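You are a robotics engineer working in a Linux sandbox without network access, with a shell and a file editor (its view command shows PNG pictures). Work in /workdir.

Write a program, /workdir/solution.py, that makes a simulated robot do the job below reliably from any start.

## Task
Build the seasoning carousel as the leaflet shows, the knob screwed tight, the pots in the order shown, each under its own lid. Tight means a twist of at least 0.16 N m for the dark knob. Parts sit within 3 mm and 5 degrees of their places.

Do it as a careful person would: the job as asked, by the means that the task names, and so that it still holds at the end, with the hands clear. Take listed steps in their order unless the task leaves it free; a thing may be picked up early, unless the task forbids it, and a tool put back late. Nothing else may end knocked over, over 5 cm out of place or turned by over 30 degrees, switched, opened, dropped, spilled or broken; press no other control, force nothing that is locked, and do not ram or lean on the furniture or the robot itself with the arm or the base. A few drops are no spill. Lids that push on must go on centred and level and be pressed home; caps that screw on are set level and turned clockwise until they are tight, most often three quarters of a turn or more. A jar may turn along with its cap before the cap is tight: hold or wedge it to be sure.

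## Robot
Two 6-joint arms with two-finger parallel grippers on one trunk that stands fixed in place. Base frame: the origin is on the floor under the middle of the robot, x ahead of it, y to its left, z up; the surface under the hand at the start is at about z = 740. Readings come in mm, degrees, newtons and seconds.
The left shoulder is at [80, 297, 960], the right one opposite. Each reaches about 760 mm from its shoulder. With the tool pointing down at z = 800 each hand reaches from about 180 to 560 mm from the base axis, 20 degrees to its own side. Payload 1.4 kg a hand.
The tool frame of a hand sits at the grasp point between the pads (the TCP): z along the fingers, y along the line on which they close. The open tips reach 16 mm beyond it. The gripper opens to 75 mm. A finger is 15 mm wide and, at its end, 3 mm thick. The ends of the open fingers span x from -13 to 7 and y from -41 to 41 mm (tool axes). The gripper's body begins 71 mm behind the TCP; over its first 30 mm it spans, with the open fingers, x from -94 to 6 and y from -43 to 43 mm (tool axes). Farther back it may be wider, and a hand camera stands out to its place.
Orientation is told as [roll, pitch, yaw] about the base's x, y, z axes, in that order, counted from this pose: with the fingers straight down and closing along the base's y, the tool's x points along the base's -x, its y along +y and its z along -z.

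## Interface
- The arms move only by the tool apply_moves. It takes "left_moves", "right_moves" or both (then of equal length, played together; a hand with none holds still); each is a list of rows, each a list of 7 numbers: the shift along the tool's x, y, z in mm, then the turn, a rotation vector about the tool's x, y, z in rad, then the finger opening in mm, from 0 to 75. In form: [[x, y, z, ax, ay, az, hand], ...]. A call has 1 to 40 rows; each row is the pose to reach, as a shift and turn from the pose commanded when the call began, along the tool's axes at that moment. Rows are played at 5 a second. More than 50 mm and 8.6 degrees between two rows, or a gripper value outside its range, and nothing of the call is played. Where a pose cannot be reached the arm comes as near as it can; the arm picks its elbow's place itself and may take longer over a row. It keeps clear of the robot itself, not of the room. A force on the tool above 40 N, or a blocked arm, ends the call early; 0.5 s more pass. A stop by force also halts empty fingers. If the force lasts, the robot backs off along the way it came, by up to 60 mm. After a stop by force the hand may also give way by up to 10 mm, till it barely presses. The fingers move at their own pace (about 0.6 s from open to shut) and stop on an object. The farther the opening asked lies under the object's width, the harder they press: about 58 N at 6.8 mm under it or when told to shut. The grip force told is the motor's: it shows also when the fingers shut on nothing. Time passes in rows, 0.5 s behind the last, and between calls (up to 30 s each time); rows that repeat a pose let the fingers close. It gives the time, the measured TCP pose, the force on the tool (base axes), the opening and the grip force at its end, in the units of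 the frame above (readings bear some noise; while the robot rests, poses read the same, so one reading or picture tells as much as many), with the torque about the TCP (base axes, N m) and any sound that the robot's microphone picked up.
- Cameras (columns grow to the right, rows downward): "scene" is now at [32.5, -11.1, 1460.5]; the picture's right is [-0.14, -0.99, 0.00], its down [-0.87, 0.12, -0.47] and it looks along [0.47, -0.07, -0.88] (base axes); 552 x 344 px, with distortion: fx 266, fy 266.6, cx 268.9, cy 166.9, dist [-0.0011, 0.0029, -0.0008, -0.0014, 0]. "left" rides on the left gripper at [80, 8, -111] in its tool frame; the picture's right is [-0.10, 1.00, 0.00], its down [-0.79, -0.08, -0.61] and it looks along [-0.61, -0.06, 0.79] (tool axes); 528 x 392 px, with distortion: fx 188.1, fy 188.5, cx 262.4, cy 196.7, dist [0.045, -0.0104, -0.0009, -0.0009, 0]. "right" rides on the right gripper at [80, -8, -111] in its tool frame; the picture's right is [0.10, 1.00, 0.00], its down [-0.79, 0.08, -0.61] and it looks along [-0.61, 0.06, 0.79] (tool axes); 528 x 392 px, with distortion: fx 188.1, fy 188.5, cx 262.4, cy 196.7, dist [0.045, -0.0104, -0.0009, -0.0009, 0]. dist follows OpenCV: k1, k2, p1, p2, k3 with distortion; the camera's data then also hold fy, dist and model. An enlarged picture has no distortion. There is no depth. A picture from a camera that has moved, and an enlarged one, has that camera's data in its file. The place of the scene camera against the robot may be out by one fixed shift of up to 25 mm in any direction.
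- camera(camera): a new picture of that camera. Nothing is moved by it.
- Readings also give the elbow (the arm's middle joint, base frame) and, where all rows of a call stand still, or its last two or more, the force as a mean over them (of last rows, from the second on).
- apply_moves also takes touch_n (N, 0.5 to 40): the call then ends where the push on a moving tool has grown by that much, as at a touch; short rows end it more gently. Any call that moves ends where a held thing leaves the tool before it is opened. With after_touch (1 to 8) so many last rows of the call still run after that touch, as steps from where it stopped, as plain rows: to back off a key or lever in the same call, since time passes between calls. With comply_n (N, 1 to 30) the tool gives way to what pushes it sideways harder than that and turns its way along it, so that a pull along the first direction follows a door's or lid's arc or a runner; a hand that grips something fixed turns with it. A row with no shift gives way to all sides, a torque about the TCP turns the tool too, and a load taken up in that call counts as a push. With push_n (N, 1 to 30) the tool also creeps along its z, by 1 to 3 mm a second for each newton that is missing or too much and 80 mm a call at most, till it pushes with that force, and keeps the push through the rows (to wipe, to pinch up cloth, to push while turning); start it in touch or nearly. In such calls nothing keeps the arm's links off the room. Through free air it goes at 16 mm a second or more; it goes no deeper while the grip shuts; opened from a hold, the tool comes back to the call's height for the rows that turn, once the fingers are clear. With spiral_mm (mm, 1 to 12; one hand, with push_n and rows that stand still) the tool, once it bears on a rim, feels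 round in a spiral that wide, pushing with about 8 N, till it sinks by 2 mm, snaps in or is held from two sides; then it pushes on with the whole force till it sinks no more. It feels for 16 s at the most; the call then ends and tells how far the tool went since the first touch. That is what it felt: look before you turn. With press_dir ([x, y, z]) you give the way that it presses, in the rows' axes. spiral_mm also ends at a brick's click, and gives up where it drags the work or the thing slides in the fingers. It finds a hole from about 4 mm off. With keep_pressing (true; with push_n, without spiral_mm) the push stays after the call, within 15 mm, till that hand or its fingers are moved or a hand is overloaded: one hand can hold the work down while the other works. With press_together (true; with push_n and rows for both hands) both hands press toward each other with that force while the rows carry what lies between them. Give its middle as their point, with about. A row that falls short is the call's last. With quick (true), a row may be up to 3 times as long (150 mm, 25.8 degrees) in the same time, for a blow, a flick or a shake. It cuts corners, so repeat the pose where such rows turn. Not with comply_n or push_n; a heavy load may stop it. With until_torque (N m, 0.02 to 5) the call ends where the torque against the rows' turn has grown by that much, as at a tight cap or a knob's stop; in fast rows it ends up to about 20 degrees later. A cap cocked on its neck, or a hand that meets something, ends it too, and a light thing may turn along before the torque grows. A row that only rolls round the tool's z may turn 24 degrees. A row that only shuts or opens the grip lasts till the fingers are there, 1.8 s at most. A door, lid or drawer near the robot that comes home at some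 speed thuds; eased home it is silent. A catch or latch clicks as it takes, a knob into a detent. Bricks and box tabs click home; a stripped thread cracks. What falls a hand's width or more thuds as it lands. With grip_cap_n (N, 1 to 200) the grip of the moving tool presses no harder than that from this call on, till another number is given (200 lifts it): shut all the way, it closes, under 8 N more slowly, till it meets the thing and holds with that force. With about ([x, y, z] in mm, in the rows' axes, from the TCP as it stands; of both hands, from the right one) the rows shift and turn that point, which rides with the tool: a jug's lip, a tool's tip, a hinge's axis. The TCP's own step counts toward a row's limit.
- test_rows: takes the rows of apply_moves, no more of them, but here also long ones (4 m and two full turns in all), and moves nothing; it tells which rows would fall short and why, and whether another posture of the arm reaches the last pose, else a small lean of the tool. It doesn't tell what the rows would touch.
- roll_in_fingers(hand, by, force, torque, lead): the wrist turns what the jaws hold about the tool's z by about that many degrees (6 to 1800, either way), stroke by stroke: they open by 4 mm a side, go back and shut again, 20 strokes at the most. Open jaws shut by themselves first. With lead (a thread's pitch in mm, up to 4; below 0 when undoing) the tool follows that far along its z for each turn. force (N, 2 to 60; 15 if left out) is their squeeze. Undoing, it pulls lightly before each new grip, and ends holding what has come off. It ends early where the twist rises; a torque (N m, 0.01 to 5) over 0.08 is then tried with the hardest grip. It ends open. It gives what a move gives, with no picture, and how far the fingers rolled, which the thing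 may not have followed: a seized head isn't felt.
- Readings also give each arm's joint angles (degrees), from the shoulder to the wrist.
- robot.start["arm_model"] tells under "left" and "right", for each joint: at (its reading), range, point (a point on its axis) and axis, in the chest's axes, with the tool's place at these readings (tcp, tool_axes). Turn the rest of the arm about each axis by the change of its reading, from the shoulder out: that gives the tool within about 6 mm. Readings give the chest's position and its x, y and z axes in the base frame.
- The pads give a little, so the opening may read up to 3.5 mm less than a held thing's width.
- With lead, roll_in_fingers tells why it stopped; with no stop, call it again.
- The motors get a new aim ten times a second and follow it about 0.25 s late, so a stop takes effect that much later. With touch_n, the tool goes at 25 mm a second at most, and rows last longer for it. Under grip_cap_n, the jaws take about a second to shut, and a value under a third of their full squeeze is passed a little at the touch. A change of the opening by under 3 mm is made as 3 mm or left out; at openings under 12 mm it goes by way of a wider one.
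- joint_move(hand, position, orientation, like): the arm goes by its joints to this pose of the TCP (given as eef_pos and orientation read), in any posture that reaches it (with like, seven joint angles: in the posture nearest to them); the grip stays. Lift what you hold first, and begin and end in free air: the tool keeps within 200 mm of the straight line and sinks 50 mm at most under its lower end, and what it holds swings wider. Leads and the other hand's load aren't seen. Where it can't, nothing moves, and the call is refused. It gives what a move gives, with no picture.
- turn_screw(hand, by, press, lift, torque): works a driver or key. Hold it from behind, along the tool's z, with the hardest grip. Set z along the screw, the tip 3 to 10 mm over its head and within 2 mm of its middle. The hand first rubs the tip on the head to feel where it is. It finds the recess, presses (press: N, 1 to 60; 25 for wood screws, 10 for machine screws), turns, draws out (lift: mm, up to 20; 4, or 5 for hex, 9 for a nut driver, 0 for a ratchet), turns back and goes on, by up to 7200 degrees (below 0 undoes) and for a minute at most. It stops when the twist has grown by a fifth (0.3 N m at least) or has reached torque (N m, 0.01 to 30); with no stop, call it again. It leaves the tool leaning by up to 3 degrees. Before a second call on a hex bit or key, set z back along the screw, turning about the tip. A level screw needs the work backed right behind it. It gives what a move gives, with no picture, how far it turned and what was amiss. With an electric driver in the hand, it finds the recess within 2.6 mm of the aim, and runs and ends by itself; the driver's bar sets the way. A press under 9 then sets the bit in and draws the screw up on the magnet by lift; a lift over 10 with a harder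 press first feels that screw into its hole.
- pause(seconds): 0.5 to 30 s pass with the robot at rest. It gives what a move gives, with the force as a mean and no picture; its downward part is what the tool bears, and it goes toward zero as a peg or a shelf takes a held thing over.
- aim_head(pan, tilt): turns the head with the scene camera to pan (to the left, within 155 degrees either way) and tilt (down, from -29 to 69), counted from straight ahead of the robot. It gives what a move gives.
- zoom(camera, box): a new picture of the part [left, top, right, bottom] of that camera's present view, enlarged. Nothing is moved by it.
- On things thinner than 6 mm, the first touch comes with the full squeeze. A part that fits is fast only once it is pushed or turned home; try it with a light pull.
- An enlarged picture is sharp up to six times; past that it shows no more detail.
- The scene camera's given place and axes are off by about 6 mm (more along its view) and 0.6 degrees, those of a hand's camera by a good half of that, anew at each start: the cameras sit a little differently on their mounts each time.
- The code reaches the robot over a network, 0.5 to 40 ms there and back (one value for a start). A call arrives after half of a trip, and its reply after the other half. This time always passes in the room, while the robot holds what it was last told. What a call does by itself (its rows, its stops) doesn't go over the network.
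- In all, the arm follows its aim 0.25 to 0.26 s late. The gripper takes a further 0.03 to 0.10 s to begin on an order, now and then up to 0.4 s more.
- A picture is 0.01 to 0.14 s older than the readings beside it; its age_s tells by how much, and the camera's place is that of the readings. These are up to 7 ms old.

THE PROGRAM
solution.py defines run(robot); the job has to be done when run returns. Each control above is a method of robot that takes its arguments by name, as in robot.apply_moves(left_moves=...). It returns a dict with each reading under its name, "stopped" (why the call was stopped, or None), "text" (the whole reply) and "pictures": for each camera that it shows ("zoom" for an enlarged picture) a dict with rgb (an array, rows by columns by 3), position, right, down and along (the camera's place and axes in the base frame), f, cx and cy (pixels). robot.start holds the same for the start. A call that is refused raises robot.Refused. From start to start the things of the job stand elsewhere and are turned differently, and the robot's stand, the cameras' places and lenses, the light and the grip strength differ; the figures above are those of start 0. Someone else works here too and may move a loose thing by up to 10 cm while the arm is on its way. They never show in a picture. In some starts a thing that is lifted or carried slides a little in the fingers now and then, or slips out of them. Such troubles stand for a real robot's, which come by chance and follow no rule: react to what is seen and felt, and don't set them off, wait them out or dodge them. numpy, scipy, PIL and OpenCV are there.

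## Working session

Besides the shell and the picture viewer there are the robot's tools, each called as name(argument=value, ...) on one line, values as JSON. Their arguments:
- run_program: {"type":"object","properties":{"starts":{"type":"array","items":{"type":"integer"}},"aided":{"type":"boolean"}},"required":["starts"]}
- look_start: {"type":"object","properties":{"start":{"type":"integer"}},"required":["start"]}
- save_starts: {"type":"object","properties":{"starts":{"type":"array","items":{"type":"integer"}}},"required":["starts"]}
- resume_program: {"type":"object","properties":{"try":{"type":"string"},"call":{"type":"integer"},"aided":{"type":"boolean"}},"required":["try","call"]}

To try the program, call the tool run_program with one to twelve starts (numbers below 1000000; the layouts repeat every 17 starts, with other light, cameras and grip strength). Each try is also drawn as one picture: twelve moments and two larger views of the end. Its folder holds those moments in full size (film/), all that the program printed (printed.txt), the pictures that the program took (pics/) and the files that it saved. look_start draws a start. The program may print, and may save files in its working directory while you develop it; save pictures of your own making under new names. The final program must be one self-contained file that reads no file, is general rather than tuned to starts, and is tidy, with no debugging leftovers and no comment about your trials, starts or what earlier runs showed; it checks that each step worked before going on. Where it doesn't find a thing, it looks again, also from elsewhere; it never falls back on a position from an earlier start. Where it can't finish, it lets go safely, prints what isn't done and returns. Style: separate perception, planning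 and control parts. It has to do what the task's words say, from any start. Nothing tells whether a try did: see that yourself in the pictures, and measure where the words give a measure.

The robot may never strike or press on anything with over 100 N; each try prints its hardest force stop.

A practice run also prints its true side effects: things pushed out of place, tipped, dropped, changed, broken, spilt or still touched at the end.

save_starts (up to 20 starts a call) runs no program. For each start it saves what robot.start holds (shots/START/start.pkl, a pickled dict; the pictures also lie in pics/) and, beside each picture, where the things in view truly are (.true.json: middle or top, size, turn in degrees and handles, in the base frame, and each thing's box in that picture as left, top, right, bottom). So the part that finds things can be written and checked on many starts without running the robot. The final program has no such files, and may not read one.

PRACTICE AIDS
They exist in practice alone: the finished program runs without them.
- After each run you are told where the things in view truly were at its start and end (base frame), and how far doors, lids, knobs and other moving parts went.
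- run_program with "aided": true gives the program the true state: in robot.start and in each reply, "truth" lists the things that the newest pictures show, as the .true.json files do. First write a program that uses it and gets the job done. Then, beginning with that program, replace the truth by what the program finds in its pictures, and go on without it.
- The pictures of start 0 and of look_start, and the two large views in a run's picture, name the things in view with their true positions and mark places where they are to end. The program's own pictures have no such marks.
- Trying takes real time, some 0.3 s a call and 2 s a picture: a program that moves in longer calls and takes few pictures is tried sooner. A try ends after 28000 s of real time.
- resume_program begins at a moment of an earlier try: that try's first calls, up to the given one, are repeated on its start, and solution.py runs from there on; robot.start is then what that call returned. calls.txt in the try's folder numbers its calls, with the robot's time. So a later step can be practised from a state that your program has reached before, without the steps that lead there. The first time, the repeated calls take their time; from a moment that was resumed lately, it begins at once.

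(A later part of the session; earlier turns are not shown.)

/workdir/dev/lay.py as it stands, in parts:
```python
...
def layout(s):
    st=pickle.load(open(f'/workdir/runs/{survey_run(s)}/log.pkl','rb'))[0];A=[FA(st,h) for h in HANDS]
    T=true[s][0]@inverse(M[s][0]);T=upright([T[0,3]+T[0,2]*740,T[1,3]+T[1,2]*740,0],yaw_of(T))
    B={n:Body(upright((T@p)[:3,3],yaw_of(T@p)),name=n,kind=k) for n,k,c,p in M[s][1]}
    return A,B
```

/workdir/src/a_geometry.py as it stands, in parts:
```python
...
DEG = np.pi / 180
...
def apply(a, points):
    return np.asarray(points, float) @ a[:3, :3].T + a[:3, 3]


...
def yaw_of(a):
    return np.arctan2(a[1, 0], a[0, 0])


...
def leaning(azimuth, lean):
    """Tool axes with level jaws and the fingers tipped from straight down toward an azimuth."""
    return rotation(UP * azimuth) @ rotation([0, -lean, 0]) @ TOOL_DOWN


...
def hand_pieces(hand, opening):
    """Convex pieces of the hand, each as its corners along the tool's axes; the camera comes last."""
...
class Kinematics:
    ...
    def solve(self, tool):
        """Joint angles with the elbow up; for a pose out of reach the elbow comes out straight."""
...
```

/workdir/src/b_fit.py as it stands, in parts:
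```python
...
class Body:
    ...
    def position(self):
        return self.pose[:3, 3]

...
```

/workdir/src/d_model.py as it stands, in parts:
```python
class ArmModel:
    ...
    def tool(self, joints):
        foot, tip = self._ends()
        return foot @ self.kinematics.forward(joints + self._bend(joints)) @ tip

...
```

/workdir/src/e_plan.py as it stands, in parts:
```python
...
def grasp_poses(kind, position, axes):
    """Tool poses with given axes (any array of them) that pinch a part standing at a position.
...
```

```bash
cd /workdir; cat src/b_fit.py src/d_model.py
```

```text
# =====================================================================================
# Perception: pictures, edge fitting, finding the parts and reading the leaflet
# =====================================================================================

class Body:
    """Something with a pose, given against a parent or the room, and how loosely that is known."""

    def __init__(self, local, parent=None, name="", kind=None, colour=None):
        self.local, self.parent, self.name, self.kind, self.colour = local, parent, name, kind, colour
        self.shape = SHAPES.get(kind)

    @property
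    def pose(self):
        return self.local if self.parent is None else self.parent.pose @ self.local

    @property
    def position(self):
        return self.pose[:3, 3]

    def lineage(self):
        return [self] + (self.parent.lineage() if self.parent else [])

    def attach(self, parent):
        self.local = self.pose if parent is None else inverse(parent.pose) @ self.pose
        self.parent = parent

    def summit(self, points, reach):
        """The body's greatest height within reach of the plumb lines through some points."""
        place, shape = self.pose, self.shape
        if shape.sphere:
            place = pose(apply(place, UP * shape.sphere) - UP * shape.sphere)
        if tilt_of(place) < 15 * DEG:
            return place[2, 3] + shape.top(apply(inverse(upright(place[:3, 3], yaw_of(place))), points), reach)
        middle, size = apply(place, UP * shape.height / 2), np.hypot(shape.radius, shape.height / 2)
        return np.where(np.linalg.norm(points[:, :2] - middle[:2], axis=1) < size + reach, middle[2] + size, -np.inf)


class View:
    """A picture, the body of the camera that took it, and the pixels that the robot covers."""

    def __init__(self, picture, camera):
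        self.camera = camera
        self.image = picture["rgb"].astype(np.float32)
        self.height, self.width = self.image.shape[:2]
        self.focal = np.array([picture["f"], picture.get("fy", picture["f"])], float)
        self.centre = np.array([picture["cx"], picture["cy"]], float)
        self.distortion = picture.get("dist")
        self.covered = np.zeros((self.height, self.width), np.uint8)
        if "blank" in picture:
            self.covered = cv2.dilate(picture["blank"].astype(np.uint8), np.ones((9, 9), np.uint8))
        self._edges = None

    def project(self, points):
        """Pixels of points given along the camera's axes."""
        xy = points[..., :2] / np.maximum(points[..., 2:], 5.0)
        if self.distortion is not None:
            k1, k2, p1, p2 = self.distortion[:4]
            x, y = np.clip(xy[..., 0], -4, 4), np.clip(xy[..., 1], -4, 4)
            r2 = np.minimum(x * x + y * y, 4.0)
            gain = 1 + k1 * r2 + k2 * r2 * r2
            xy = np.stack([x * gain + 2 * p1 * x * y + p2 * (r2 + 2 * x * x),
                           y * gain + p1 * (r2 + 2 * y * y) + 2 * p2 * x * y], axis=-1)
        return xy * self.focal + self.centre

    def pixels(self, points):
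        """Pixels of points given in the room."""
        return self.project(apply(inverse(self.camera.pose), points))

    def mm_per_pixel(self, point):
        return max(apply(inverse(self.camera.pose), point)[2], 20.0) / self.focal[0]

    def shows(self, pixels, margin=4):
        inside = ((pixels >= margin) & (pixels < (self.width - 1 - margin, self.height - 1 - margin))).all(axis=-1)
        column, row = np.moveaxis(np.where(inside[..., None], pixels + 0.5, 0).astype(int), -1, 0)
        return inside & (self.covered[row, column] == 0)

    def cover(self, corners, margin):
        """Marks the pixels of a convex piece of the robot, grown by a margin in mm."""
        local = apply(inverse(self.camera.pose), corners)
        if local[:, 2].max() < 10:
            return
        hull = cv2.convexHull(np.clip(self.project(local), -4000, 4000).astype(np.int32))
        grow = margin * self.focal[0] / max(np.median(local[:, 2]), 60.0)
        cv2.fillConvexPoly(self.covered, hull, 1)
        cv2.polylines(self.covered, [hull], True, 1, int(2 * grow) + 3)

    def sample(self, image, pixels):
        flat = pixels.reshape(-1, pixels.shape[-2], 2).astype(np.float32)
        values = [cv2.remap(image, flat[k:k + 30000], None, cv2.INTER_LINEAR, borderMode=cv2.BORDER_REPLICATE)
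                  for k in range(0, len(flat), 30000)]
        return np.concatenate(values).reshape(pixels.shape[:-1] + image.shape[2:])

    def match_edges(self, pixels, normals, reach):
        """Offset along each normal to the likeliest edge within reach, and that edge's contrast."""
        across = np.arange(-reach - 2, reach + 3)[None, :, None] * normals[:, None, :]
        tangents = normals[:, ::-1] * [-1, 1]
        profile = np.mean([self.sample(self.image, (pixels + k * tangents)[:, None, :] + across)
                           for k in (-2, -1, 0, 1, 2)], axis=0)
        slope = np.linalg.norm(profile[:, 2:] - profile[:, :-2], axis=2)
        contrast = slope[:, 1:-1] / (profile[:, 2:-2].mean(axis=2) + 15)
        peak = (slope[:, 1:-1] >= slope[:, :-2]) & (slope[:, 1:-1] > slope[:, 2:])
        offsets = np.arange(-reach, reach + 1)
        best = (np.minimum(contrast, 0.5) * peak * np.exp(-(offsets / reach) ** 2)).argmax(axis=1)
        index = np.arange(len(pixels))
        before, at, after = (slope[index, best + k] for k in range(3))
        fine = np.clip(0.5 * (before - after) / (before - 2 * at + after - 1e-6), -0.5, 0.5)
        return offsets[best] + fine, contrast[index, best] * peak[index, best]

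    def edge_field(self):
        """Per pixel: how edge-like it is, and its edge's normal as a doubled angle."""
        if self._edges is None:
            smooth = np.log(cv2.GaussianBlur(self.image, (0, 0), 1.1) + 12)
            gx, gy = cv2.Sobel(smooth, -1, 1, 0) / 8, cv2.Sobel(smooth, -1, 0, 1) / 8
            xx, yy, xy = (gx * gx).sum(axis=2), (gy * gy).sum(axis=2), (gx * gy).sum(axis=2)
            power = xx + yy
            gain = 1 / (power + 0.035 ** 2)
            field = np.dstack([(xx - yy) * gain, 2 * xy * gain]) * (self.covered == 0)[..., None]
            self._edges = cv2.GaussianBlur(field.astype(np.float32), (0, 0), 0.8)
        return self._edges


def visible_outline(view, body, others, spacing=5.0):
    """Points and directions (in the room) of a body's edges that the view should show."""
    place, eye = body.pose, view.camera.position
    middle = apply(place, UP * body.shape.height / 2)
    scale = view.mm_per_pixel(middle)
    reach = 1.6 * max(body.shape.radius, body.shape.height) / scale
    pixel = view.pixels(middle)
    if (pixel < -reach).any() or (pixel > np.array([view.width, view.height]) + reach).any():
        return np.zeros((0, 3)), np.zeros((0, 3))
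    points, directions = body.shape.outline(apply(inverse(place), eye), spacing * scale)
    points, directions = apply(place, points), directions @ place[:3, :3].T
    keep = view.shows(view.pixels(points)) & ((points - eye) @ view.camera.pose[:3, 2] > 20)
    sight = unit(middle - eye)
    for other in others:
        if other is body or not keep.any():
            continue
        offset = other.position - eye
        along = offset @ sight
        room = body.shape.radius + other.shape.radius + body.shape.height / 2 + other.shape.height
        if along < np.linalg.norm(middle - eye) + room and np.linalg.norm(offset - along * sight) < room:
            back = inverse(other.pose)
            keep &= ~other.shape.hides(apply(back, points), apply(back, eye))
    return points[keep], directions[keep]


class Fit:
    """Adjusts the poses of loose bodies till the edges of shapes lie on those in the pictures.

    loose maps each adjustable body to the spread of its pose: six standard deviations
    along its own axes, or a covariance. A body carries its children along.
    """

    def __init__(self, views, bodies, loose, occluders=None, reaches=(6, 4, 3, 2, 2)):
        self.views, self.loose = views, list(loose)
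        self.roots = [np.diag(s) if np.ndim(s) == 1 else np.linalg.cholesky(s + 1e-12 * np.eye(6))
                      for s in (np.asarray(loose[body], float) for body in self.loose)]
        self.start = [body.local.copy() for body in self.loose]
        self.state = np.zeros(6 * len(self.loose))
        self.covariance = np.eye(len(self.state))
        self.support, self.samples = {}, {}
        for reach in reaches:
            self._step(views, bodies, bodies if occluders is None else occluders, reach)

    def _rows(self, view, body, occluders, reach):
        points, directions = visible_outline(view, body, occluders)
        if len(points) < 4:
            return None
        pixels = view.pixels(points)
        normals = unit(view.pixels(points + 0.1 * directions) - pixels)[:, ::-1] * [1, -1]
        offsets, contrast = view.match_edges(pixels, normals, reach)
        pull = np.stack([((view.pixels(points + 0.1 * axis) - pixels) * normals).sum(axis=1) / 0.1
                         for axis in np.eye(3)], axis=1)
        jacobian = np.zeros((len(points), len(self.state)))
        for k, mover in enumerate(self.loose):
            sign = (mover in body.lineage()) - (mover in view.camera.lineage())
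            if sign:
                place = mover.pose
                twist = np.c_[pull @ place[:3, :3], np.cross(points - place[:3, 3], pull) @ place[:3, :3]]
                jacobian[:, 6 * k:6 * k + 6] = sign * twist @ self.roots[k]
        noise = np.hypot(0.9, 0.4 * np.linalg.norm(pull, axis=1))
        return jacobian, offsets, np.clip((contrast - 0.05) / 0.12, 0, 1), noise

    def _step(self, views, bodies, occluders, reach):
        found = [(body, rows) for view in views for body in bodies
                 for rows in [self._rows(view, body, occluders, reach)] if rows]
        self.support, self.samples = {}, {}
        if not found:
            return
        jacobian, offsets, trust, noise = (np.concatenate(column) for column in zip(*(rows for _, rows in found)))
        change, weights = np.zeros(len(self.state)), trust / noise ** 2
        for _ in range(4):
            information = jacobian.T @ (jacobian * weights[:, None]) + np.eye(len(self.state))
            change = np.linalg.solve(information, jacobian.T @ (weights * offsets) - self.state)
            misfit = offsets - jacobian @ change
            weights = trust / noise ** 2 / (1 + (misfit / (0.25 * reach + 0.3 * noise)) ** 2) ** 2
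        self.state += change
        self.covariance = np.linalg.inv(information)
        for k, body in enumerate(self.loose):
            body.local = nudged(self.start[k], self.roots[k] @ self.state[6 * k:6 * k + 6])
        agrees = (np.abs(misfit) < noise) * trust
        at = 0
        for body, rows in found:
            count = len(rows[1])
            self.samples[body] = self.samples.get(body, 0) + count
            self.support[body] = self.support.get(body, 0) + agrees[at:at + count].sum()
            at += count

    def agreement(self, *bodies):
        """The share of the bodies' edge points (all, if none is named) that lie on edges."""
        bodies = bodies or list(self.samples)
        total = sum(self.samples.get(body, 0) for body in bodies)
        return sum(self.support.get(body, 0) for body in bodies) / max(total, 12)

    def spread(self, body):
        """The covariance of a loose body's pose along its own axes."""
        k = self.loose.index(body)
        return self.roots[k] @ self.covariance[6 * k:6 * k + 6, 6 * k:6 * k + 6] @ self.roots[k].T

    def surprise(self, body):
        """By how many standard deviations a loose body was moved."""
        k = self.loose.index(body)
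        return np.linalg.norm(self.state[6 * k:6 * k + 6])

    def undo(self):
        for body, start in zip(self.loose, self.start):
            body.local = start


def edge_scores(view, points, directions, motions):
    """How well edge points fit the picture after each of some rigid motions (n x 4 x 4, in the room)."""
    seen = inverse(view.camera.pose) @ motions
    moved = np.einsum("nij,kj->nki", seen[:, :3, :3], points) + seen[:, None, :3, 3]
    pixels = view.project(moved)
    tangents = unit(view.project(moved + 0.1 * np.einsum("nij,kj->nki", seen[:, :3, :3], directions)) - pixels)
    field = view.sample(view.edge_field(), pixels)
    tx, ty = tangents[..., 0], tangents[..., 1]
    along = field[..., 0] * (ty * ty - tx * tx) - field[..., 1] * 2 * tx * ty
    shows = view.shows(pixels, 1)
    return (np.maximum(along, -0.1) * shows).sum(axis=1) / np.maximum(shows.sum(axis=1), 0.6 * len(points))


class ArmModel:
    """Where a hand truly is for given joint readings, learnt from what its camera sees.

    A Kalman filter over the joints' offsets, gains and sag under weight, the place of the
    arm's foot, a fixed error of the tool, and a last bit that holds near one posture only.
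    """

    OFFSET, GAIN, SAG, FOOT, TOOL, NEAR = (slice(k, k + 6) for k in range(0, 36, 6))
    SPREAD = np.r_[[3 * DEG] * 6, [0.01] * 6, np.array([0, 0.2, 0.2, 0.5, 0.5, 0.5]) * DEG,
                   [12.0] * 3, [1 * DEG] * 3, [1.0] * 3, [0.4 * DEG] * 3, [0.8] * 3, [0.12 * DEG] * 3]
    MIDDLE = np.radians([15, 30, 85, 45, 90, 0])
    YAW_PLAY = 0.15 * DEG

    def __init__(self, kinematics):
        self.kinematics = kinematics
        self.state, self.covariance = np.zeros(36), np.diag(self.SPREAD ** 2)
        self.last, self.load, self.looks = self.MIDDLE, 0.0, 0

    def torques(self, joints, own=1.0):
        """The weight's torque about each joint in N m, from the load and rough masses of the arm's own links."""
        points, axes = self.kinematics.skeleton(joints)
        tool = self.kinematics.forward(joints)
        shoulder, elbow, pitch, swing = (points[..., k, :] for k in (1, 2, 3, 4))
        torques = np.zeros(joints.shape)
        for centre, mass, joint in (((shoulder + elbow) / 2, 1.4 * own, 1), ((elbow + pitch) / 2, own, 2),
                                    (pitch, 0.45 * own, 2), (swing, 0.4 * own, 3),
                                    (tool[..., :3, :] @ (-44, 0, -90, 1), 0.7 * own, 5), (tool[..., :3, 3], self.load, 5)):
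            about = (axes * np.cross(centre[..., None, :] - points, -UP)).sum(axis=-1)
            torques[..., :joint + 1] += mass * 9.81e-3 * about[..., :joint + 1]
        return torques

    def _bend(self, joints):
        state = self.state
        return state[self.OFFSET] + state[self.GAIN] * (joints - self.MIDDLE) + state[self.SAG] * self.torques(joints)

    def _ends(self):
        hub = pose(self.kinematics.points[0])
        return (nudged(hub, self.state[self.FOOT]) @ inverse(hub),
                nudged(np.eye(4), self.state[self.TOOL] + self.state[self.NEAR]))

    def tool(self, joints):
        foot, tip = self._ends()
        return foot @ self.kinematics.forward(joints + self._bend(joints)) @ tip

    def skeleton(self, joints):
        return apply(self._ends()[0], self.kinematics.skeleton(joints + self._bend(joints))[0])

    def joints(self, tool):
        """The readings at which the hand truly has a pose, and how far they are from any end of travel."""
        foot, tip = self._ends()
        true = self.kinematics.solve(inverse(foot) @ tool @ inverse(tip))
        joints = true - self._bend(true - self._bend(true - self.state[self.OFFSET]))
        return joints, np.minimum(self.kinematics.slack(joints), self.kinematics.slack(true) + 2 * DEG)

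    def _sensitivity(self, joints):
        """How the tool moves, along its own axes, with each of the filter's values."""
        true = joints + self._bend(joints)
        tool = self.kinematics.forward(true)
        own = np.kron(np.eye(2), tool[:3, :3].T)
        by_joint = own @ self.kinematics.jacobian(true)
        by_foot = own @ np.block([[np.eye(3), np.cross(np.eye(3), tool[:3, 3] - self.kinematics.points[0]).T],
                                  [np.zeros((3, 3)), np.eye(3)]])
        return np.hstack([by_joint, by_joint * (joints - self.MIDDLE), by_joint * self.torques(joints), by_foot,
                          np.eye(6), np.eye(6)])

    def _fade(self, joints):
        """The filter after a move from the last look's posture, which leaves less of what held there."""
        keep = np.ones(36)
        keep[self.NEAR] = 0.9 * np.exp(-np.linalg.norm(joints - self.last) / 0.4)
        covariance = self.covariance * np.outer(keep, keep) + np.diag((1 - keep ** 2) * self.SPREAD ** 2)
        if abs(joints[0] - self.last[0]) > 0.05 * DEG:
            play = self._sensitivity(joints)[:, 0] * self.YAW_PLAY
            covariance[self.NEAR, self.NEAR] += np.outer(play, play)
        return self.state * keep, covariance

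    def spread(self, joints):
        """The covariance of the tool's pose at a posture."""
        sensitivity = self._sensitivity(joints)
        return sensitivity @ self._fade(joints)[1] @ sensitivity.T

    def loosen(self):
        """Allows for a hand that is much farther from its expected place than it should be."""
        self.covariance[self.NEAR, self.NEAR] += np.diag(np.square([5.0] * 3 + [1.2 * DEG] * 3))

    def arrive(self, joints):
        self.state, self.covariance = self._fade(joints)
        self.last = joints

    def learn(self, joints, tool, spread):
        """Takes over the tool's pose and its covariance, as fitted with this model's own as the prior."""
        sensitivity = self._sensitivity(joints)
        before = sensitivity @ self.covariance @ sensitivity.T
        gain = self.covariance @ sensitivity.T @ np.linalg.inv(before)
        for _ in range(3):
            self.state = self.state + gain @ twist_between(self.tool(joints), tool)
        self.covariance = self.covariance - gain @ (before - spread) @ gain.T
        self.looks += 1


def calibrate_mount(view, tool, opening):
    """Sets a hand camera's place against its own fingers; tells whether their edges were found."""
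    fingers = [Body(pose((0, side * opening / 2, 0)), tool) for side in (-1, 1)]
    for side, finger in zip((-1, 1), fingers):
        finger.shape = Shape(lines=FINGER_EDGES * [1, side, 1])
    points, directions = (np.vstack(part) for part in zip(*(visible_outline(view, f, []) for f in fingers)))
    eye, across = view.camera.pose, np.arange(-9, 9.1, 0.75)
    shifts = np.array(list(itertools.product(across, across, np.arange(-15, 15.1, 3))))
    motions = np.tile(np.eye(4), (len(shifts), 1, 1))
    motions[:, :3, 3] = -shifts @ eye[:3, :3].T
    before = view.camera.local
    view.camera.local = before @ pose(shifts[edge_scores(view, points, directions, motions).argmax()])
    found = Fit([view], fingers, {view.camera: [4, 4, 6] + [0.2 * DEG] * 3}, []).agreement() > 0.65
    if not found:
        view.camera.local = before
    return found


def search_turn(view, bodies, span):
    """The turn about the camera, by up to a span, that best lays the bodies' edges on the picture's."""
    points, directions = (np.vstack(part) for part in zip(*(visible_outline(view, body, [], 8.0) for body in bodies)))
    if len(points) < 30:
        return np.eye(4)
    some = np.linspace(0, len(points) - 1, 200).astype(int)
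    eye, best = view.camera.pose, np.zeros(3)
    for reach, steps in ((span, np.array([0.8, 0.8, 2.0]) * DEG), (1.2 * DEG, np.array([0.3, 0.3, 0.6]) * DEG)):
        turns = best + np.array(list(itertools.product(*(np.arange(-reach, reach + 1e-6, step) for step in steps))))
        motions = np.array([eye @ pose(axes=rotation(turn)) @ inverse(eye) for turn in turns])
        k = edge_scores(view, points[some], directions[some], motions).argmax()
        best = turns[k]
    return inverse(motions[k])


def search_motions(view, body, things, motions, sizes):
    """Moves a body, with all that it carries, by a motion that fits the picture clearly better than those of size 1."""
    riders = [other for other in things if body in other.lineage()]
    points, directions = (np.vstack(part) for part in zip(*(visible_outline(view, one, things) for one in riders)))
    if len(points) > 12:
        scores = edge_scores(view, points, directions, motions) - 0.02 * np.sqrt(sizes)
        if scores.max() > scores[sizes <= 1].max() + 0.05:
            note("searched", body.name, "%.2f %.2f" % (scores.max(), scores[sizes <= 1].max()), "%.1f" % sizes[scores.argmax()])  # dbg
            body.local = body.local @ inverse(body.pose) @ motions[scores.argmax()] @ body.pose


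def search_spin(view, body, things):
    """Finds how far the cage or the platter has spun on the bush."""
    turns = np.linspace(-0.5, 0.5, 61) * body.shape.period
    motions = np.array([turned(np.eye(4), UP * turn, body.position) for turn in turns])
    search_motions(view, body, things, motions, np.abs(turns) / (3 * DEG))


def search_slide(view, part, things):
    """Finds how far a held part has slid down between the pads."""
    steps = np.arange(-14.0, 15.0)
    shifts = np.array(list(itertools.product(steps, [0.0], steps))) @ part.parent.pose[:3, :3].T
    shifts = shifts[np.linalg.norm(shifts[:, :2], axis=1) < 3 - 0.4 * shifts[:, 2]]
    search_motions(view, part, things, np.array([pose(shift) for shift in shifts]), np.linalg.norm(shifts, axis=1) / 2.5)
```

```bash
cd /workdir; cat dev/hooks.py dev/sum.py dev/t16.py dev/lay.py dev/ed.py dev/few.py
```

```text
# ---- dev hooks
import pickle, time, base64, zlib, traceback, io
np.set_printoptions(precision=2, suppress=True, linewidth=250)
class DEV: robot=None; n=0; log=None; stop=None; saved=None; calls=0; pics=0
class Counting:
    def __init__(s, robot): s._r=robot; s.start=robot.start; s.Refused=robot.Refused; s.t=robot.start.get('time_s',0)
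    def __getattr__(s, n):
        f=getattr(s._r,n)
        def g(**k):
            r=f(**k); DEV.calls+=1; DEV.pics+=len(r.get('pictures') or {}); s.t=r.get('time_s',s.t)
            odd=[l for l in r.get('text','').split('\n') if n not in('camera','zoom') and not l.startswith(('left_','right_','chest','head pan','time_s','left joints allow','right joints allow','stopped'))]
            if odd: note('SOUND',odd)
            return r
        return g
def note(*a, level=1):
    line='%4d %6.1f '%(DEV.calls,DEV.robot.t)+' '.join(str(x) for x in a)
    DEV.log.write(('#  ' if level>1 else '')+line+'\n'); DEV.log.flush()
def record(*a):
    with open('moves.pkl','ab') as f: pickle.dump(a,f)
def describe(R): return '%d/%d'%(round(np.arctan2(R[0,1],R[1,1])/-DEG),round(np.arcsin(-R[2,0])/DEG))
def show(v, bodies, name):
    scale=1.0 if name=='survey' else 1.5
    im=(255*(v.image/255.)**.7).astype(np.uint8)[...,::-1].copy()
    im[v.covered>0,0]=np.minimum(im[v.covered>0,0].astype(int)+40,255)
    im=cv2.resize(im,None,fx=scale,fy=scale,interpolation=cv2.INTER_CUBIC)
    for b in bodies:
        P,_=visible_outline(v,b,bodies,4)
        for x,y in v.pixels(P): cv2.circle(im,(int(((x+.5)*scale-.5)*16),int(((y+.5)*scale-.5)*16)),13,(255,0,255),-1,cv2.LINE_AA,4)
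    tag='%04d%s'%(DEV.calls,'' if v.camera.parent else 's')
    cv2.putText(im,tag,(5,18),0,.6,(0,255,255),2)
    cv2.imwrite('o_%s.jpg'%tag,im,[cv2.IMWRITE_JPEG_QUALITY,88])
CLASSES={}
class P(pickle.Pickler):
    def persistent_id(s,o):
        if o is DEV.robot: return 'robot'
        if isinstance(o,type) and globals().get(o.__name__) is o: return 'class:'+o.__name__
        if isinstance(o,Shape):
            for k,v in SHAPES.items():
                if v is o: return 'shape:'+k
    def reducer_override(s,o):
        if isinstance(o,View):
            d=dict(o.__dict__);d['image']=d['image'].astype(np.uint8) if s.images and d['image'] is not None else None;d['_edges']=None
            if not s.images: d['covered']=None
            return (type(o).__new__ if False else object.__new__,(type(o),),d)
        return NotImplemented
class U(pickle.Unpickler):
    def persistent_load(s,p): return DEV.robot if p=='robot' else SHAPES[p[6:]] if p.startswith('shape:') else globals()[p[6:]]
def pack(o,images=False):
    f=io.BytesIO();p=P(f,4);p.images=images;p.dump(o);return zlib.compress(f.getvalue(),1)
def unpack(b): return U(io.BytesIO(zlib.decompress(b))).load()
def strip(job):
    for a in job.arms: a.reply={k:v for k,v in a.reply.items() if k not in('pictures','truth')}
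def dump(job,arm,views,loose):
    strip(job);open('d_%04d.bin'%DEV.calls,'wb').write(pack((job,arm,views,loose),True))
def checkpoint(job):
    strip(job);open('c_%04d.bin'%DEV.calls,'wb').write(pack((job,DEV.calls)));note('checkpoint',level=2)
    if DEV.stop and DEV.stop(job): raise SystemExit
_run=run
def run(robot):
    DEV.robot=Counting(robot);DEV.log=open('log.txt','w');t=time.process_time()
    try:
        if DEV.saved:
            job,DEV.calls=unpack(base64.b64decode(DEV.saved));DEV.job=job;job.build()
        else: _run(DEV.robot)
    except SystemExit: pass
    except Exception:
        note(traceback.format_exc());print(traceback.format_exc()[-400:])
    print('calls',DEV.calls,'pics',DEV.pics,'cpu %.0f'%(time.process_time()-t))
import sys,glob,re
for d in sorted(sum([glob.glob('/workdir/runs/%s*'%a) for a in sys.argv[1:]],[])):
    try: L=[l.rstrip() for l in open(d+'/log.txt') if not l.startswith('#')]
    except FileNotFoundError: continue
    print('==',d.split('/')[-1],L[-1][:11] if L else '',open(d+'/printed.txt').read().strip().replace('\n',' | ')[-200:])
    part=None;tries=0
    for l in L:
        t=l[12:]
        if t.startswith('MOVE'):
            part=' '.join(t.split(' cost')[0].split()[1:]);tries=0
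            if float(t.split('cost ')[1].split()[0])>4: print('  ',l[:130])
        m=re.match(r'lower to (\S+): (\S+)',t)
        if m and float(m[2])>max(float(m[1]),0)+4: print('  ',l[:100],part)
        if t.startswith(('TROUBLE','stopped','Traceback','SOUND')): print('  ',l[:150],'<',part)
        if t.startswith('survey') and "'" in t.split('{')[0]: print('  ',l[:150].split('{')[0])
        if t.startswith('knob z'): print('  ',l,[x[12:].split()[4] for x in L if x[12:].startswith('stroke')][-3:],len([x for x in L if x[12:].startswith('stroke')]))
from tools import *
note=lambda *a,**k:0
M={**pickle.load(open('dev/map_a.pkl','rb')),**pickle.load(open('dev/map_b.pkl','rb'))}
class FA:
    def __init__(s,st,h):
        s.hand=h;s.kinematics=Kinematics(st['arm_model'][h],pose(st['chest position'],np.transpose(st['chest axes'])));s.model=ArmModel(s.kinematics)
true=pickle.load(open('dev/truemaps.pkl','rb'))
def al(R): return '%d/%d'%(round(np.arctan2(R[0,1],R[1,1])/-DEG),round(np.arcsin(-R[2,0])/DEG))
for s in map(int,sys.argv[1:]):
    st=pickle.load(open(f'runs/{survey_run(s)}/log.pkl','rb'))[0];A=[FA(st,h) for h in HANDS]
    T=true[s][0]@inverse(M[s][0]);T=upright([T[0,3]+T[0,2]*740,T[1,3]+T[1,2]*740,0],yaw_of(T))
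    B={n:Body(T@p,name=n,kind=k) for n,k,c,p in M[s][1]};base=B['base'];base.local=upright(base.position)
    t=time.time();line='%d base %s: '%(s,base.position[:2].round())
    def do(parts,seats):
        global line
        while parts:
            for k in range(3):
                m=Planner(A,list(B.values())).next_move(parts,seats)
                if m is None: line+=' FAIL %s |'%parts[0].name;m=Move(0,0,parts[0],0,0,seats[0]);m.part.parent,m.part.local=m.seat.parent,m.seat.local;break
                bend=lambda pos,ax:(m.arm.model.joints(grasp_poses(m.part.kind,pos,ax))[0][2]-m.arm.kinematics.straight)/DEG
                b=bend(m.part.position,m.pick),bend(m.seat.position,m.put)
                if m.cost>3 or min(b)<36 or m.seat.parent is None: line+=' %s %s c%.1f %s>%s b%d>%d%s |'%(m.part.name,m.arm.hand[0],m.cost,al(m.pick),al(m.put),*b,'' if m.seat.parent else ' R')
                m.part.parent,m.part.local=m.seat.parent,m.seat.local
                if m.seat.parent: break
            parts.remove(m.part)
            if m.seat in seats: seats.remove(m.seat)
    S=lambda k,p,par: Body(upright(p),par,kind=k)
    do([B['bush']],[S('bush',(0,0,12),base)]);do([B['cage']],[S('cage',(0,0,17),base)])
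    do([b for b in B.values() if b.kind=='ball'],[S('ball',(x,y,-5),B['cage']) for x,y in HOLES])
    do([B['platter']],[S('platter',(0,0,32),base)]);do([B['knob']],[S('knob',(0,0,65),base)])
    for c,k in (('red',3),('green',0),('blue',1),('yellow',2)): do([B[c+' pot']],[S('pot',(*POCKETS[k],6),B['platter'])])
    for c in ('red','green','blue','yellow'): do([B[c+' lid']],[S('lid',(0,0,34),B[c+' pot'])])
    print(line,'%.0fs'%(time.time()-t),flush=True)
from tools import *
note=lambda *a,**k:0
M={**pickle.load(open('/workdir/dev/map_a.pkl','rb')),**pickle.load(open('/workdir/dev/map_b.pkl','rb'))}
class FA:
    def __init__(s,st,h):
        s.hand=h;s.side=1 if h=='left' else -1;s.kinematics=Kinematics(st['arm_model'][h],pose(st['chest position'],np.transpose(st['chest axes'])));s.model=ArmModel(s.kinematics)
true=pickle.load(open('/workdir/dev/truemaps.pkl','rb'))
def al(R): return '%d/%d'%(round(np.arctan2(R[0,1],R[1,1])/-DEG),round(np.arcsin(-R[2,0])/DEG))
def layout(s):
    st=pickle.load(open(f'/workdir/runs/{survey_run(s)}/log.pkl','rb'))[0];A=[FA(st,h) for h in HANDS]
    T=true[s][0]@inverse(M[s][0]);T=upright([T[0,3]+T[0,2]*740,T[1,3]+T[1,2]*740,0],yaw_of(T))
    B={n:Body(upright((T@p)[:3,3],yaw_of(T@p)),name=n,kind=k) for n,k,c,p in M[s][1]}
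    return A,B
def sub(f,a,b,n=1):
    f='/workdir/src/'+f if '/' not in f else f
    s=open(f).read(); assert s.count(a)>=1,(f,a); open(f,'w').write(s.replace(a,b) if n==0 else s.replace(a,b,n))
def cut(f,a,b,new):
    f='/workdir/src/'+f
    s=open(f).read(); i=s.index(a); j=s.index(b,i) if b else len(s); open(f,'w').write(s[:i]+new+s[j:])
Job.SETBACKS=5
```

```bash
cd /workdir; cat dev/tools.py | head -40; cd dev; cat > t50.py <<'E'
from lay import *
for s in range(17,34):
    A,B=layout(s)
    P=np.array([b.position[:2] for b in B.values()])
    b=B['base'].position
    hub=np.array([a.kinematics.points[0][:2] for a in A])
    far=sorted(((np.linalg.norm(hub-x.position[:2],axis=1).min(),n) for n,x in B.items()),reverse=True)[:3]
    print(s%17,'base',b[:2].round(),'x',P[:,0].min().round(),P[:,0].max().round(),'y-by',(P[:,1].min()-b[1]).round(),(P[:,1].max()-b[1]).round(),[(int(d),n) for d,n in far],'tray',B['tray'].position[:2].round(),int(yaw_of(B['tray'].pose)/DEG))
E
OMP_NUM_THREADS=1 python t50.py; cd ..; ls runs | tail -30
```

```text
import pickle,json,sys,time,glob,os
exec(''.join(open(f).read() for f in sorted(glob.glob('/workdir/src/*.py'))))
np.set_printoptions(precision=2,suppress=True,linewidth=200)
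def cam_pose(p): return pose(p['position'],np.c_[p['right'],p['down'],p['along']])
def read_pose(r,h):
    a,b,c=np.radians(r[h+'_orientation'])
    return pose(r[h+'_eef_pos'],rotation([0,0,c])@rotation([0,b,0])@rotation([a,0,0])@TOOL_DOWN)
def load(run):
    st,log=pickle.load(open(f'runs/{run}/log.pkl','rb'))
    out=[];last=st
    for n,k,r in log:
        if 'time_s' in r: last=r
        for c,p in r['pictures'].items(): out.append((k.get('camera',c),c,p,last))
    return st,out
def draw(v,bodies,scale=1.5,gamma=0.6,spacing=2.5):
    im=(255*(v.image/255.)**gamma).astype(np.uint8)[...,::-1].copy()
    im[v.covered>0,0]=np.minimum(im[v.covered>0,0].astype(int)+50,255)
    im=cv2.resize(im,None,fx=scale,fy=scale,interpolation=cv2.INTER_CUBIC)
    for b in bodies:
        P,_=visible_outline(v,b,bodies,spacing)
        for x,y in v.pixels(P): cv2.circle(im,(int(((x+.5)*scale-.5)*16),int(((y+.5)*scale-.5)*16)),11,(255,0,255),-1,cv2.LINE_AA,4)
    return im
def mosaic(ims,cols,out):
    h=max(i.shape[0] for i in ims);w=max(i.shape[1] for i in ims)
    ims=[np.pad(i,((0,h-i.shape[0]),(0,w-i.shape[1]),(0,0))) for i in ims]
    while len(ims)%cols: ims.append(np.zeros_like(ims[0]))
    cv2.imwrite(out,np.vstack([np.hstack(ims[i:i+cols]) for i in range(0,len(ims),cols)]))
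OB2=[('bush',391.8,19.8,0),('cage',686.5,155.3,18.1),('platter',740.4,-167,-89.3),('base',555.1,-50,0),('knob',683.7,290.8,0)]+[('ball',x,y,0) for x,y in((352,83),(358,231),(457,107),(548,117),(401,229),(449,415),(481,348),(614,295))]+[('pot',x,y,0) for x,y in((600,-344),(698,-484),(340,-307),(560,-213))]+[('lid',x,y,0) for x,y in((425,-205),(546,-542),(492,-333),(447,-475))]
def map2(): return [Body(upright((x,y,740),a*DEG),kind=k,name=k) for k,x,y,a in OB2]
def survey_run(s): return glob.glob(f'/workdir/runs/01[12]_start{s}')[0].split('/')[-1]
def survey_data(s):
    st,log=pickle.load(open(f'/workdir/runs/{survey_run(s)}/log.pkl','rb'))
    tiles=[r['pictures']['zoom'] for n,k,r in log if n=='zoom' and k['camera']=='scene']
    truth={}
    for n,k,r in log:
        for t in r.get('truth',[]): truth[(t['name'],tuple(t['centre']))]=t
    return st,log,tiles,list(truth.values())
note=lambda *a,**k:0
0 base [505.  50.] x 268.0 706.0 y-by -446.0 389.0 [(656, 'platter'), (653, 'cage'), (649, 'ball 2')] tray [466. 335.] 0
1 base [505.  -0.] x 305.0 749.0 y-by -413.0 468.0 [(692, 'red lid'), (690, 'ball 6'), (642, 'platter')] tray [466. 286.] 0
2 base [555. -50.] x 340.0 740.0 y-by -493.0 464.0 [(693, 'platter'), (664, 'green pot'), (643, 'cage')] tray [516. 236.] 0
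3 base [ 505. -100.] x 305.0 742.0 y-by -416.0 442.0 [(698, 'blue pot'), (677, 'cage'), (673, 'ball 8')] tray [466. 185.] 0
4 base [505.  50.] x 235.0 690.0 y-by -486.0 453.0 [(661, 'platter'), (592, 'green pot'), (581, 'cage')] tray [466. 336.] 0
5 base [505.  -0.] x 269.0 724.0 y-by -425.0 466.0 [(664, 'green lid'), (645, 'yellow pot'), (642, 'platter')] tray [466. 285.] 0
6 base [ 505. -200.] x 244.0 733.0 y-by -461.0 414.0 [(698, 'ball 2'), (677, 'cage'), (637, 'blue lid')] tray [466.  85.] 0
7 base [ 505. -200.] x 272.0 733.0 y-by -415.0 435.0 [(691, 'green lid'), (673, 'cage'), (626, 'red lid')] tray [466.  85.] 0
8 base [505.  -0.] x 213.0 714.0 y-by -440.0 431.0 [(660, 'cage'), (656, 'bush'), (642, 'platter')] tray [415. 273.] 164
9 base [505.   0.] x 262.0 690.0 y-by -506.0 467.0 [(686, 'green pot'), (642, 'platter'), (603, 'cage')] tray [466. 286.] 0
10 base [ 505. -200.] x 215.0 695.0 y-by -405.0 426.0 [(681, 'cage'), (648, 'red pot'), (632, 'ball 3')] tray [466.  85.] 0
11 base [505.  -0.] x 295.0 729.0 y-by -430.0 444.0 [(728, 'bush'), (647, 'cage'), (642, 'platter')] tray [466. 286.] 0
12 base [505.   0.] x 254.0 700.0 y-by -395.0 471.0 [(698, 'knob'), (654, 'cage'), (647, 'platter')] tray [466. 286.] 0
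13 base [505. 200.] x 300.0 685.0 y-by -493.0 397.0 [(675, 'platter'), (666, 'knob'), (630, 'ball 2')] tray [466. 486.] 0
14 base [ 505. -100.] x 260.0 717.0 y-by -451.0 471.0 [(693, 'cage'), (668, 'bush'), (668, 'blue lid')] tray [466. 185.] 0
15 base [505. 100.] x 271.0 699.0 y-by -491.0 452.0 [(673, 'platter'), (639, 'cage'), (609, 'red lid')] tray [466. 386.] 0
16 base [505. 200.] x 276.0 774.0 y-by -388.0 408.0 [(716, 'ball 8'), (672, 'platter'), (666, 'ball 4')] tray [466. 486.] 0
015_start18
015_start21
015_start23
016_start17
017_start17
018_start17
019_start17
020_start34
020_start35
020_start36
020_start37
020_start38
020_start39
021_start36
022_start36
023_start40
023_start41
023_start42
023_start43
024_start41
025_start43
026_start44
026_start45
026_start46
026_start47
026_start48
026_start58
027_start58
028_start58
029_start58
```

look_start(start=16)

```text
time_s: 0.0
left_eef_pos: [330.6, 428.1, 958.0]
left_orientation: [1.2, -0.9, 0.3]
left_force: [0.3, 0.4, -0.5]
left_torque: [-0.01, 0.01, -0.01]
left_grip_width: 75.0
left_finger_force: 0.1
left_joint angles: [-21.8, 13.8, 0.0, 94.0, 71.0, 90.8, -21.5]
left_elbow: [137.0, 331.1, 1216.1]
right_eef_pos: [311.6, -361.2, 953.7]
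right_orientation: [-0.8, 1.1, -0.2]
right_force: [0.0, -0.2, 0.3]
right_torque: [-0.03, 0.01, -0.04]
right_grip_width: 75.0
right_finger_force: 0.0
right_joint angles: [-11.2, 7.7, 0.0, 102.5, 70.7, 91.0, -11.0]
right_elbow: [113.9, -311.1, 1222.1]
chest position: [-0.1, 0.1, 960.0]
chest axes: [[1.0, -0.0004, 0.0], [0.0004, 1.0, 0.0], [0.0, 0.0, 1.0]]
head pan, tilt: [29.0, 61.1]
pictures: runs/030_start16/pics/000_scene.png, runs/030_start16/pics/000_right.png, runs/030_start16/pics/000_left.png
```

View /workdir/runs/030_start16/pics/000_scene.png

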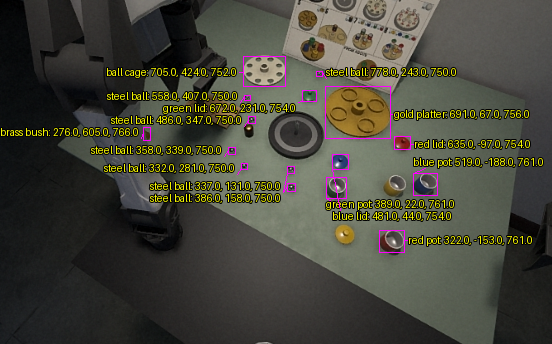

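```bash
cd /workdir; ls runs/026_start58 | head -8; ls runs/026_start58/o_*s.jpg | head -3; python - <<'E'
import cv2,glob
f=sorted(glob.glob('/workdir/runs/026_start58/o_*s.jpg'))[0]
im=cv2.imread(f);print(im.shape);cv2.imwrite('/workdir/pics/a.png',cv2.resize(im,None,fx=.55,fy=.55,interpolation=cv2.INTER_AREA))
E
```

```text
c_0038.bin
c_0065.bin
c_0076.bin
c_0084.bin
c_0103.bin
c_0167.bin
c_0333.bin
c_0343.bin
runs/026_start58/o_0014s.jpg
runs/026_start58/o_0065s.jpg
runs/026_start58/o_0076s.jpg
(1037, 2176, 3)
```

View /workdir/pics/a.png

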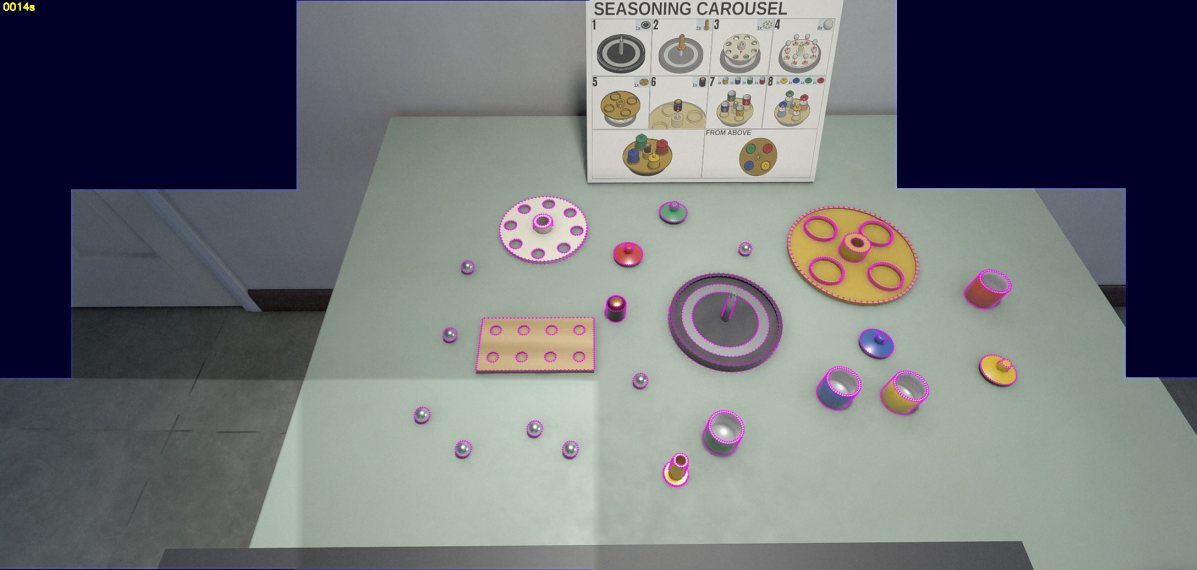

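```bash
cd /workdir/dev; cat > t51.py <<'E'
from lay import *
A,B=layout(33);a=A[0];K=a.kinematics
print(K.points,np.linalg.norm(K.upper_arm),np.linalg.norm(K.forearm),K.wrist,K.tool[:3,3],K.limits/DEG,K.straight/DEG)
hub=K.points[0]
for kind in ('ball','cage','bush','lid','knob','pot','platter'):
  print(kind)
  for lean in (42,48,51,54,57,60,63,66):
    out=[]
    for d in np.arange(600,780,1.):
        t=grasp_poses(kind,np.array([hub[0]+d,hub[1],740]),leaning(0,lean*DEG))
        j=K.solve(t);out.append((d,(j[2]-K.straight)/DEG))
    out=np.array(out)
    cloud=np.vstack(hand_pieces('left',38));low=apply(t,cloud)[:,2]-740
    print('  lean',lean,'reach at bend 40,30,20,12,1:',[int(out[out[:,1]>b][-1,0]) for b in (40,30,20,12,1)],'cam clearance %.1f'%low[-8:].min(),'tip %.1f'%low[:14].min())
E
OMP_NUM_THREADS=1 python t51.py
```

```text
[[  60.12  299.78  919.3 ]
 [  79.52  304.67  960.2 ]
 [ 107.62  311.66 1222.6 ]
 [ 351.15  372.76 1198.6 ]
 [ 391.05  382.84 1125.5 ]
 [ 353.35  373.76 1089.4 ]] 263.9931249104793 252.2175449884484 [ 352.71  373.17 1124.64] [311.75 376.58 957.6 ] [[-148.  173.]
 [ -88.  118.]
 [   2.  175.]
 [ -88.   88.]
 [   2.  178.]
 [-118.  118.]] 13.73743210822562
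ball
  lean 42 reach at bend 40,30,20,12,1: [639, 653, 662, 667, 670] cam clearance 36.2 tip 2.0
  lean 48 reach at bend 40,30,20,12,1: [661, 675, 684, 689, 692] cam clearance 22.2 tip 3.2
  lean 51 reach at bend 40,30,20,12,1: [671, 685, 695, 700, 702] cam clearance 14.2 tip 3.9
  lean 54 reach at bend 40,30,20,12,1: [681, 695, 704, 709, 712] cam clearance 6.2 tip 4.5
  lean 57 reach at bend 40,30,20,12,1: [690, 704, 713, 718, 721] cam clearance -2.5 tip 4.5
  lean 60 reach at bend 40,30,20,12,1: [698, 712, 721, 726, 729] cam clearance -11.1 tip 4.5
  lean 63 reach at bend 40,30,20,12,1: [705, 719, 729, 734, 736] cam clearance -19.7 tip 4.5
  lean 66 reach at bend 40,30,20,12,1: [711, 725, 735, 740, 743] cam clearance -28.3 tip 4.5
cage
  lean 42 reach at bend 40,30,20,12,1: [639, 652, 662, 667, 670] cam clearance 43.7 tip 9.5
  lean 48 reach at bend 40,30,20,12,1: [661, 675, 684, 689, 692] cam clearance 29.7 tip 10.8
  lean 51 reach at bend 40,30,20,12,1: [672, 685, 695, 700, 703] cam clearance 21.7 tip 11.4
  lean 54 reach at bend 40,30,20,12,1: [681, 695, 705, 710, 713] cam clearance 13.7 tip 12.0
  lean 57 reach at bend 40,30,20,12,1: [690, 704, 714, 719, 722] cam clearance 5.0 tip 12.0
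  lean 60 reach at bend 40,30,20,12,1: [699, 712, 722, 727, 730] cam clearance -3.6 tip 12.0
  lean 63 reach at bend 40,30,20,12,1: [706, 720, 729, 734, 737] cam clearance -12.2 tip 12.0
  lean 66 reach at bend 40,30,20,12,1: [712, 726, 736, 741, 744] cam clearance -20.8 tip 12.0
bush
  lean 42 reach at bend 40,30,20,12,1: [638, 651, 661, 666, 669] cam clearance 67.2 tip 33.0
  lean 48 reach at bend 40,30,20,12,1: [660, 674, 684, 689, 691] cam clearance 57.0 tip 38.0
  lean 51 reach at bend 40,30,20,12,1: [671, 685, 694, 699, 702] cam clearance 50.9 tip 40.5
  lean 54 reach at bend 40,30,20,12,1: [681, 695, 705, 710, 713] cam clearance 44.7 tip 43.0
  lean 57 reach at bend 40,30,20,12,1: [691, 705, 714, 719, 722] cam clearance 36.0 tip 43.0
  lean 60 reach at bend 40,30,20,12,1: [700, 713, 723, 728, 731] cam clearance 27.4 tip 43.0
  lean 63 reach at bend 40,30,20,12,1: [708, 721, 731, 736, 739] cam clearance 18.8 tip 43.0
  lean 66 reach at bend 40,30,20,12,1: [715, 729, 738, 743, 746] cam clearance 10.2 tip 43.0
lid
  lean 42 reach at bend 40,30,20,12,1: [639, 652, 662, 667, 670] cam clearance 48.2 tip 14.0
  lean 48 reach at bend 40,30,20,12,1: [661, 675, 684, 689, 692] cam clearance 35.0 tip 16.0
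  lean 51 reach at bend 40,30,20,12,1: [672, 685, 695, 700, 703] cam clearance 27.4 tip 17.0
  lean 54 reach at bend 40,30,20,12,1: [682, 695, 705, 710, 713] cam clearance 19.7 tip 18.0
  lean 57 reach at bend 40,30,20,12,1: [691, 704, 714, 719, 722] cam clearance 11.0 tip 18.0
  lean 60 reach at bend 40,30,20,12,1: [699, 713, 722, 727, 730] cam clearance 2.4 tip 18.0
  lean 63 reach at bend 40,30,20,12,1: [706, 720, 730, 735, 738] cam clearance -6.2 tip 18.0
  lean 66 reach at bend 40,30,20,12,1: [713, 727, 736, 741, 744] cam clearance -14.8 tip 18.0
knob
  lean 42 reach at bend 40,30,20,12,1: [639, 652, 662, 667, 670] cam clearance 46.2 tip 12.0
  lean 48 reach at bend 40,30,20,12,1: [661, 675, 684, 689, 692] cam clearance 35.5 tip 16.5
  lean 51 reach at bend 40,30,20,12,1: [672, 685, 695, 700, 703] cam clearance 29.1 tip 18.8
  lean 54 reach at bend 40,30,20,12,1: [682, 695, 705, 710, 713] cam clearance 22.7 tip 21.0
  lean 57 reach at bend 40,30,20,12,1: [691, 704, 714, 719, 722] cam clearance 14.0 tip 21.0
  lean 60 reach at bend 40,30,20,12,1: [699, 713, 722, 728, 730] cam clearance 5.4 tip 21.0
  lean 63 reach at bend 40,30,20,12,1: [707, 720, 730, 735, 738] cam clearance -3.2 tip 21.0
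  lean 66 reach at bend 40,30,20,12,1: [713, 727, 737, 742, 745] cam clearance -11.8 tip 21.0
pot
  lean 42 reach at bend 40,30,20,12,1: [638, 652, 662, 667, 669] cam clearance 56.2 tip 22.0
  lean 48 reach at bend 40,30,20,12,1: [661, 674, 684, 689, 692] cam clearance 45.5 tip 26.5
  lean 51 reach at bend 40,30,20,12,1: [672, 685, 695, 700, 703] cam clearance 39.1 tip 28.8
  lean 54 reach at bend 40,30,20,12,1: [682, 695, 705, 710, 713] cam clearance 32.7 tip 31.0
  lean 57 reach at bend 40,30,20,12,1: [691, 705, 714, 719, 722] cam clearance 24.0 tip 31.0
  lean 60 reach at bend 40,30,20,12,1: [700, 713, 723, 728, 731] cam clearance 15.4 tip 31.0
  lean 63 reach at bend 40,30,20,12,1: [707, 721, 731, 736, 739] cam clearance 6.8 tip 31.0
  lean 66 reach at bend 40,30,20,12,1: [714, 728, 738, 743, 745] cam clearance -1.8 tip 31.0
platter
  lean 42 reach at bend 40,30,20,12,1: [639, 652, 662, 667, 670] cam clearance 46.2 tip 12.0
  lean 48 reach at bend 40,30,20,12,1: [661, 675, 684, 689, 692] cam clearance 33.5 tip 14.5
  lean 51 reach at bend 40,30,20,12,1: [672, 685, 695, 700, 703] cam clearance 26.1 tip 15.8
  lean 54 reach at bend 40,30,20,12,1: [682, 695, 705, 710, 713] cam clearance 18.7 tip 17.0
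  lean 57 reach at bend 40,30,20,12,1: [691, 704, 714, 719, 722] cam clearance 10.0 tip 17.0
  lean 60 reach at bend 40,30,20,12,1: [699, 713, 722, 727, 730] cam clearance 1.4 tip 17.0
  lean 63 reach at bend 40,30,20,12,1: [706, 720, 730, 735, 738] cam clearance -7.2 tip 17.0
  lean 66 reach at bend 40,30,20,12,1: [713, 727, 736, 741, 744] cam clearance -15.8 tip 17.0
```

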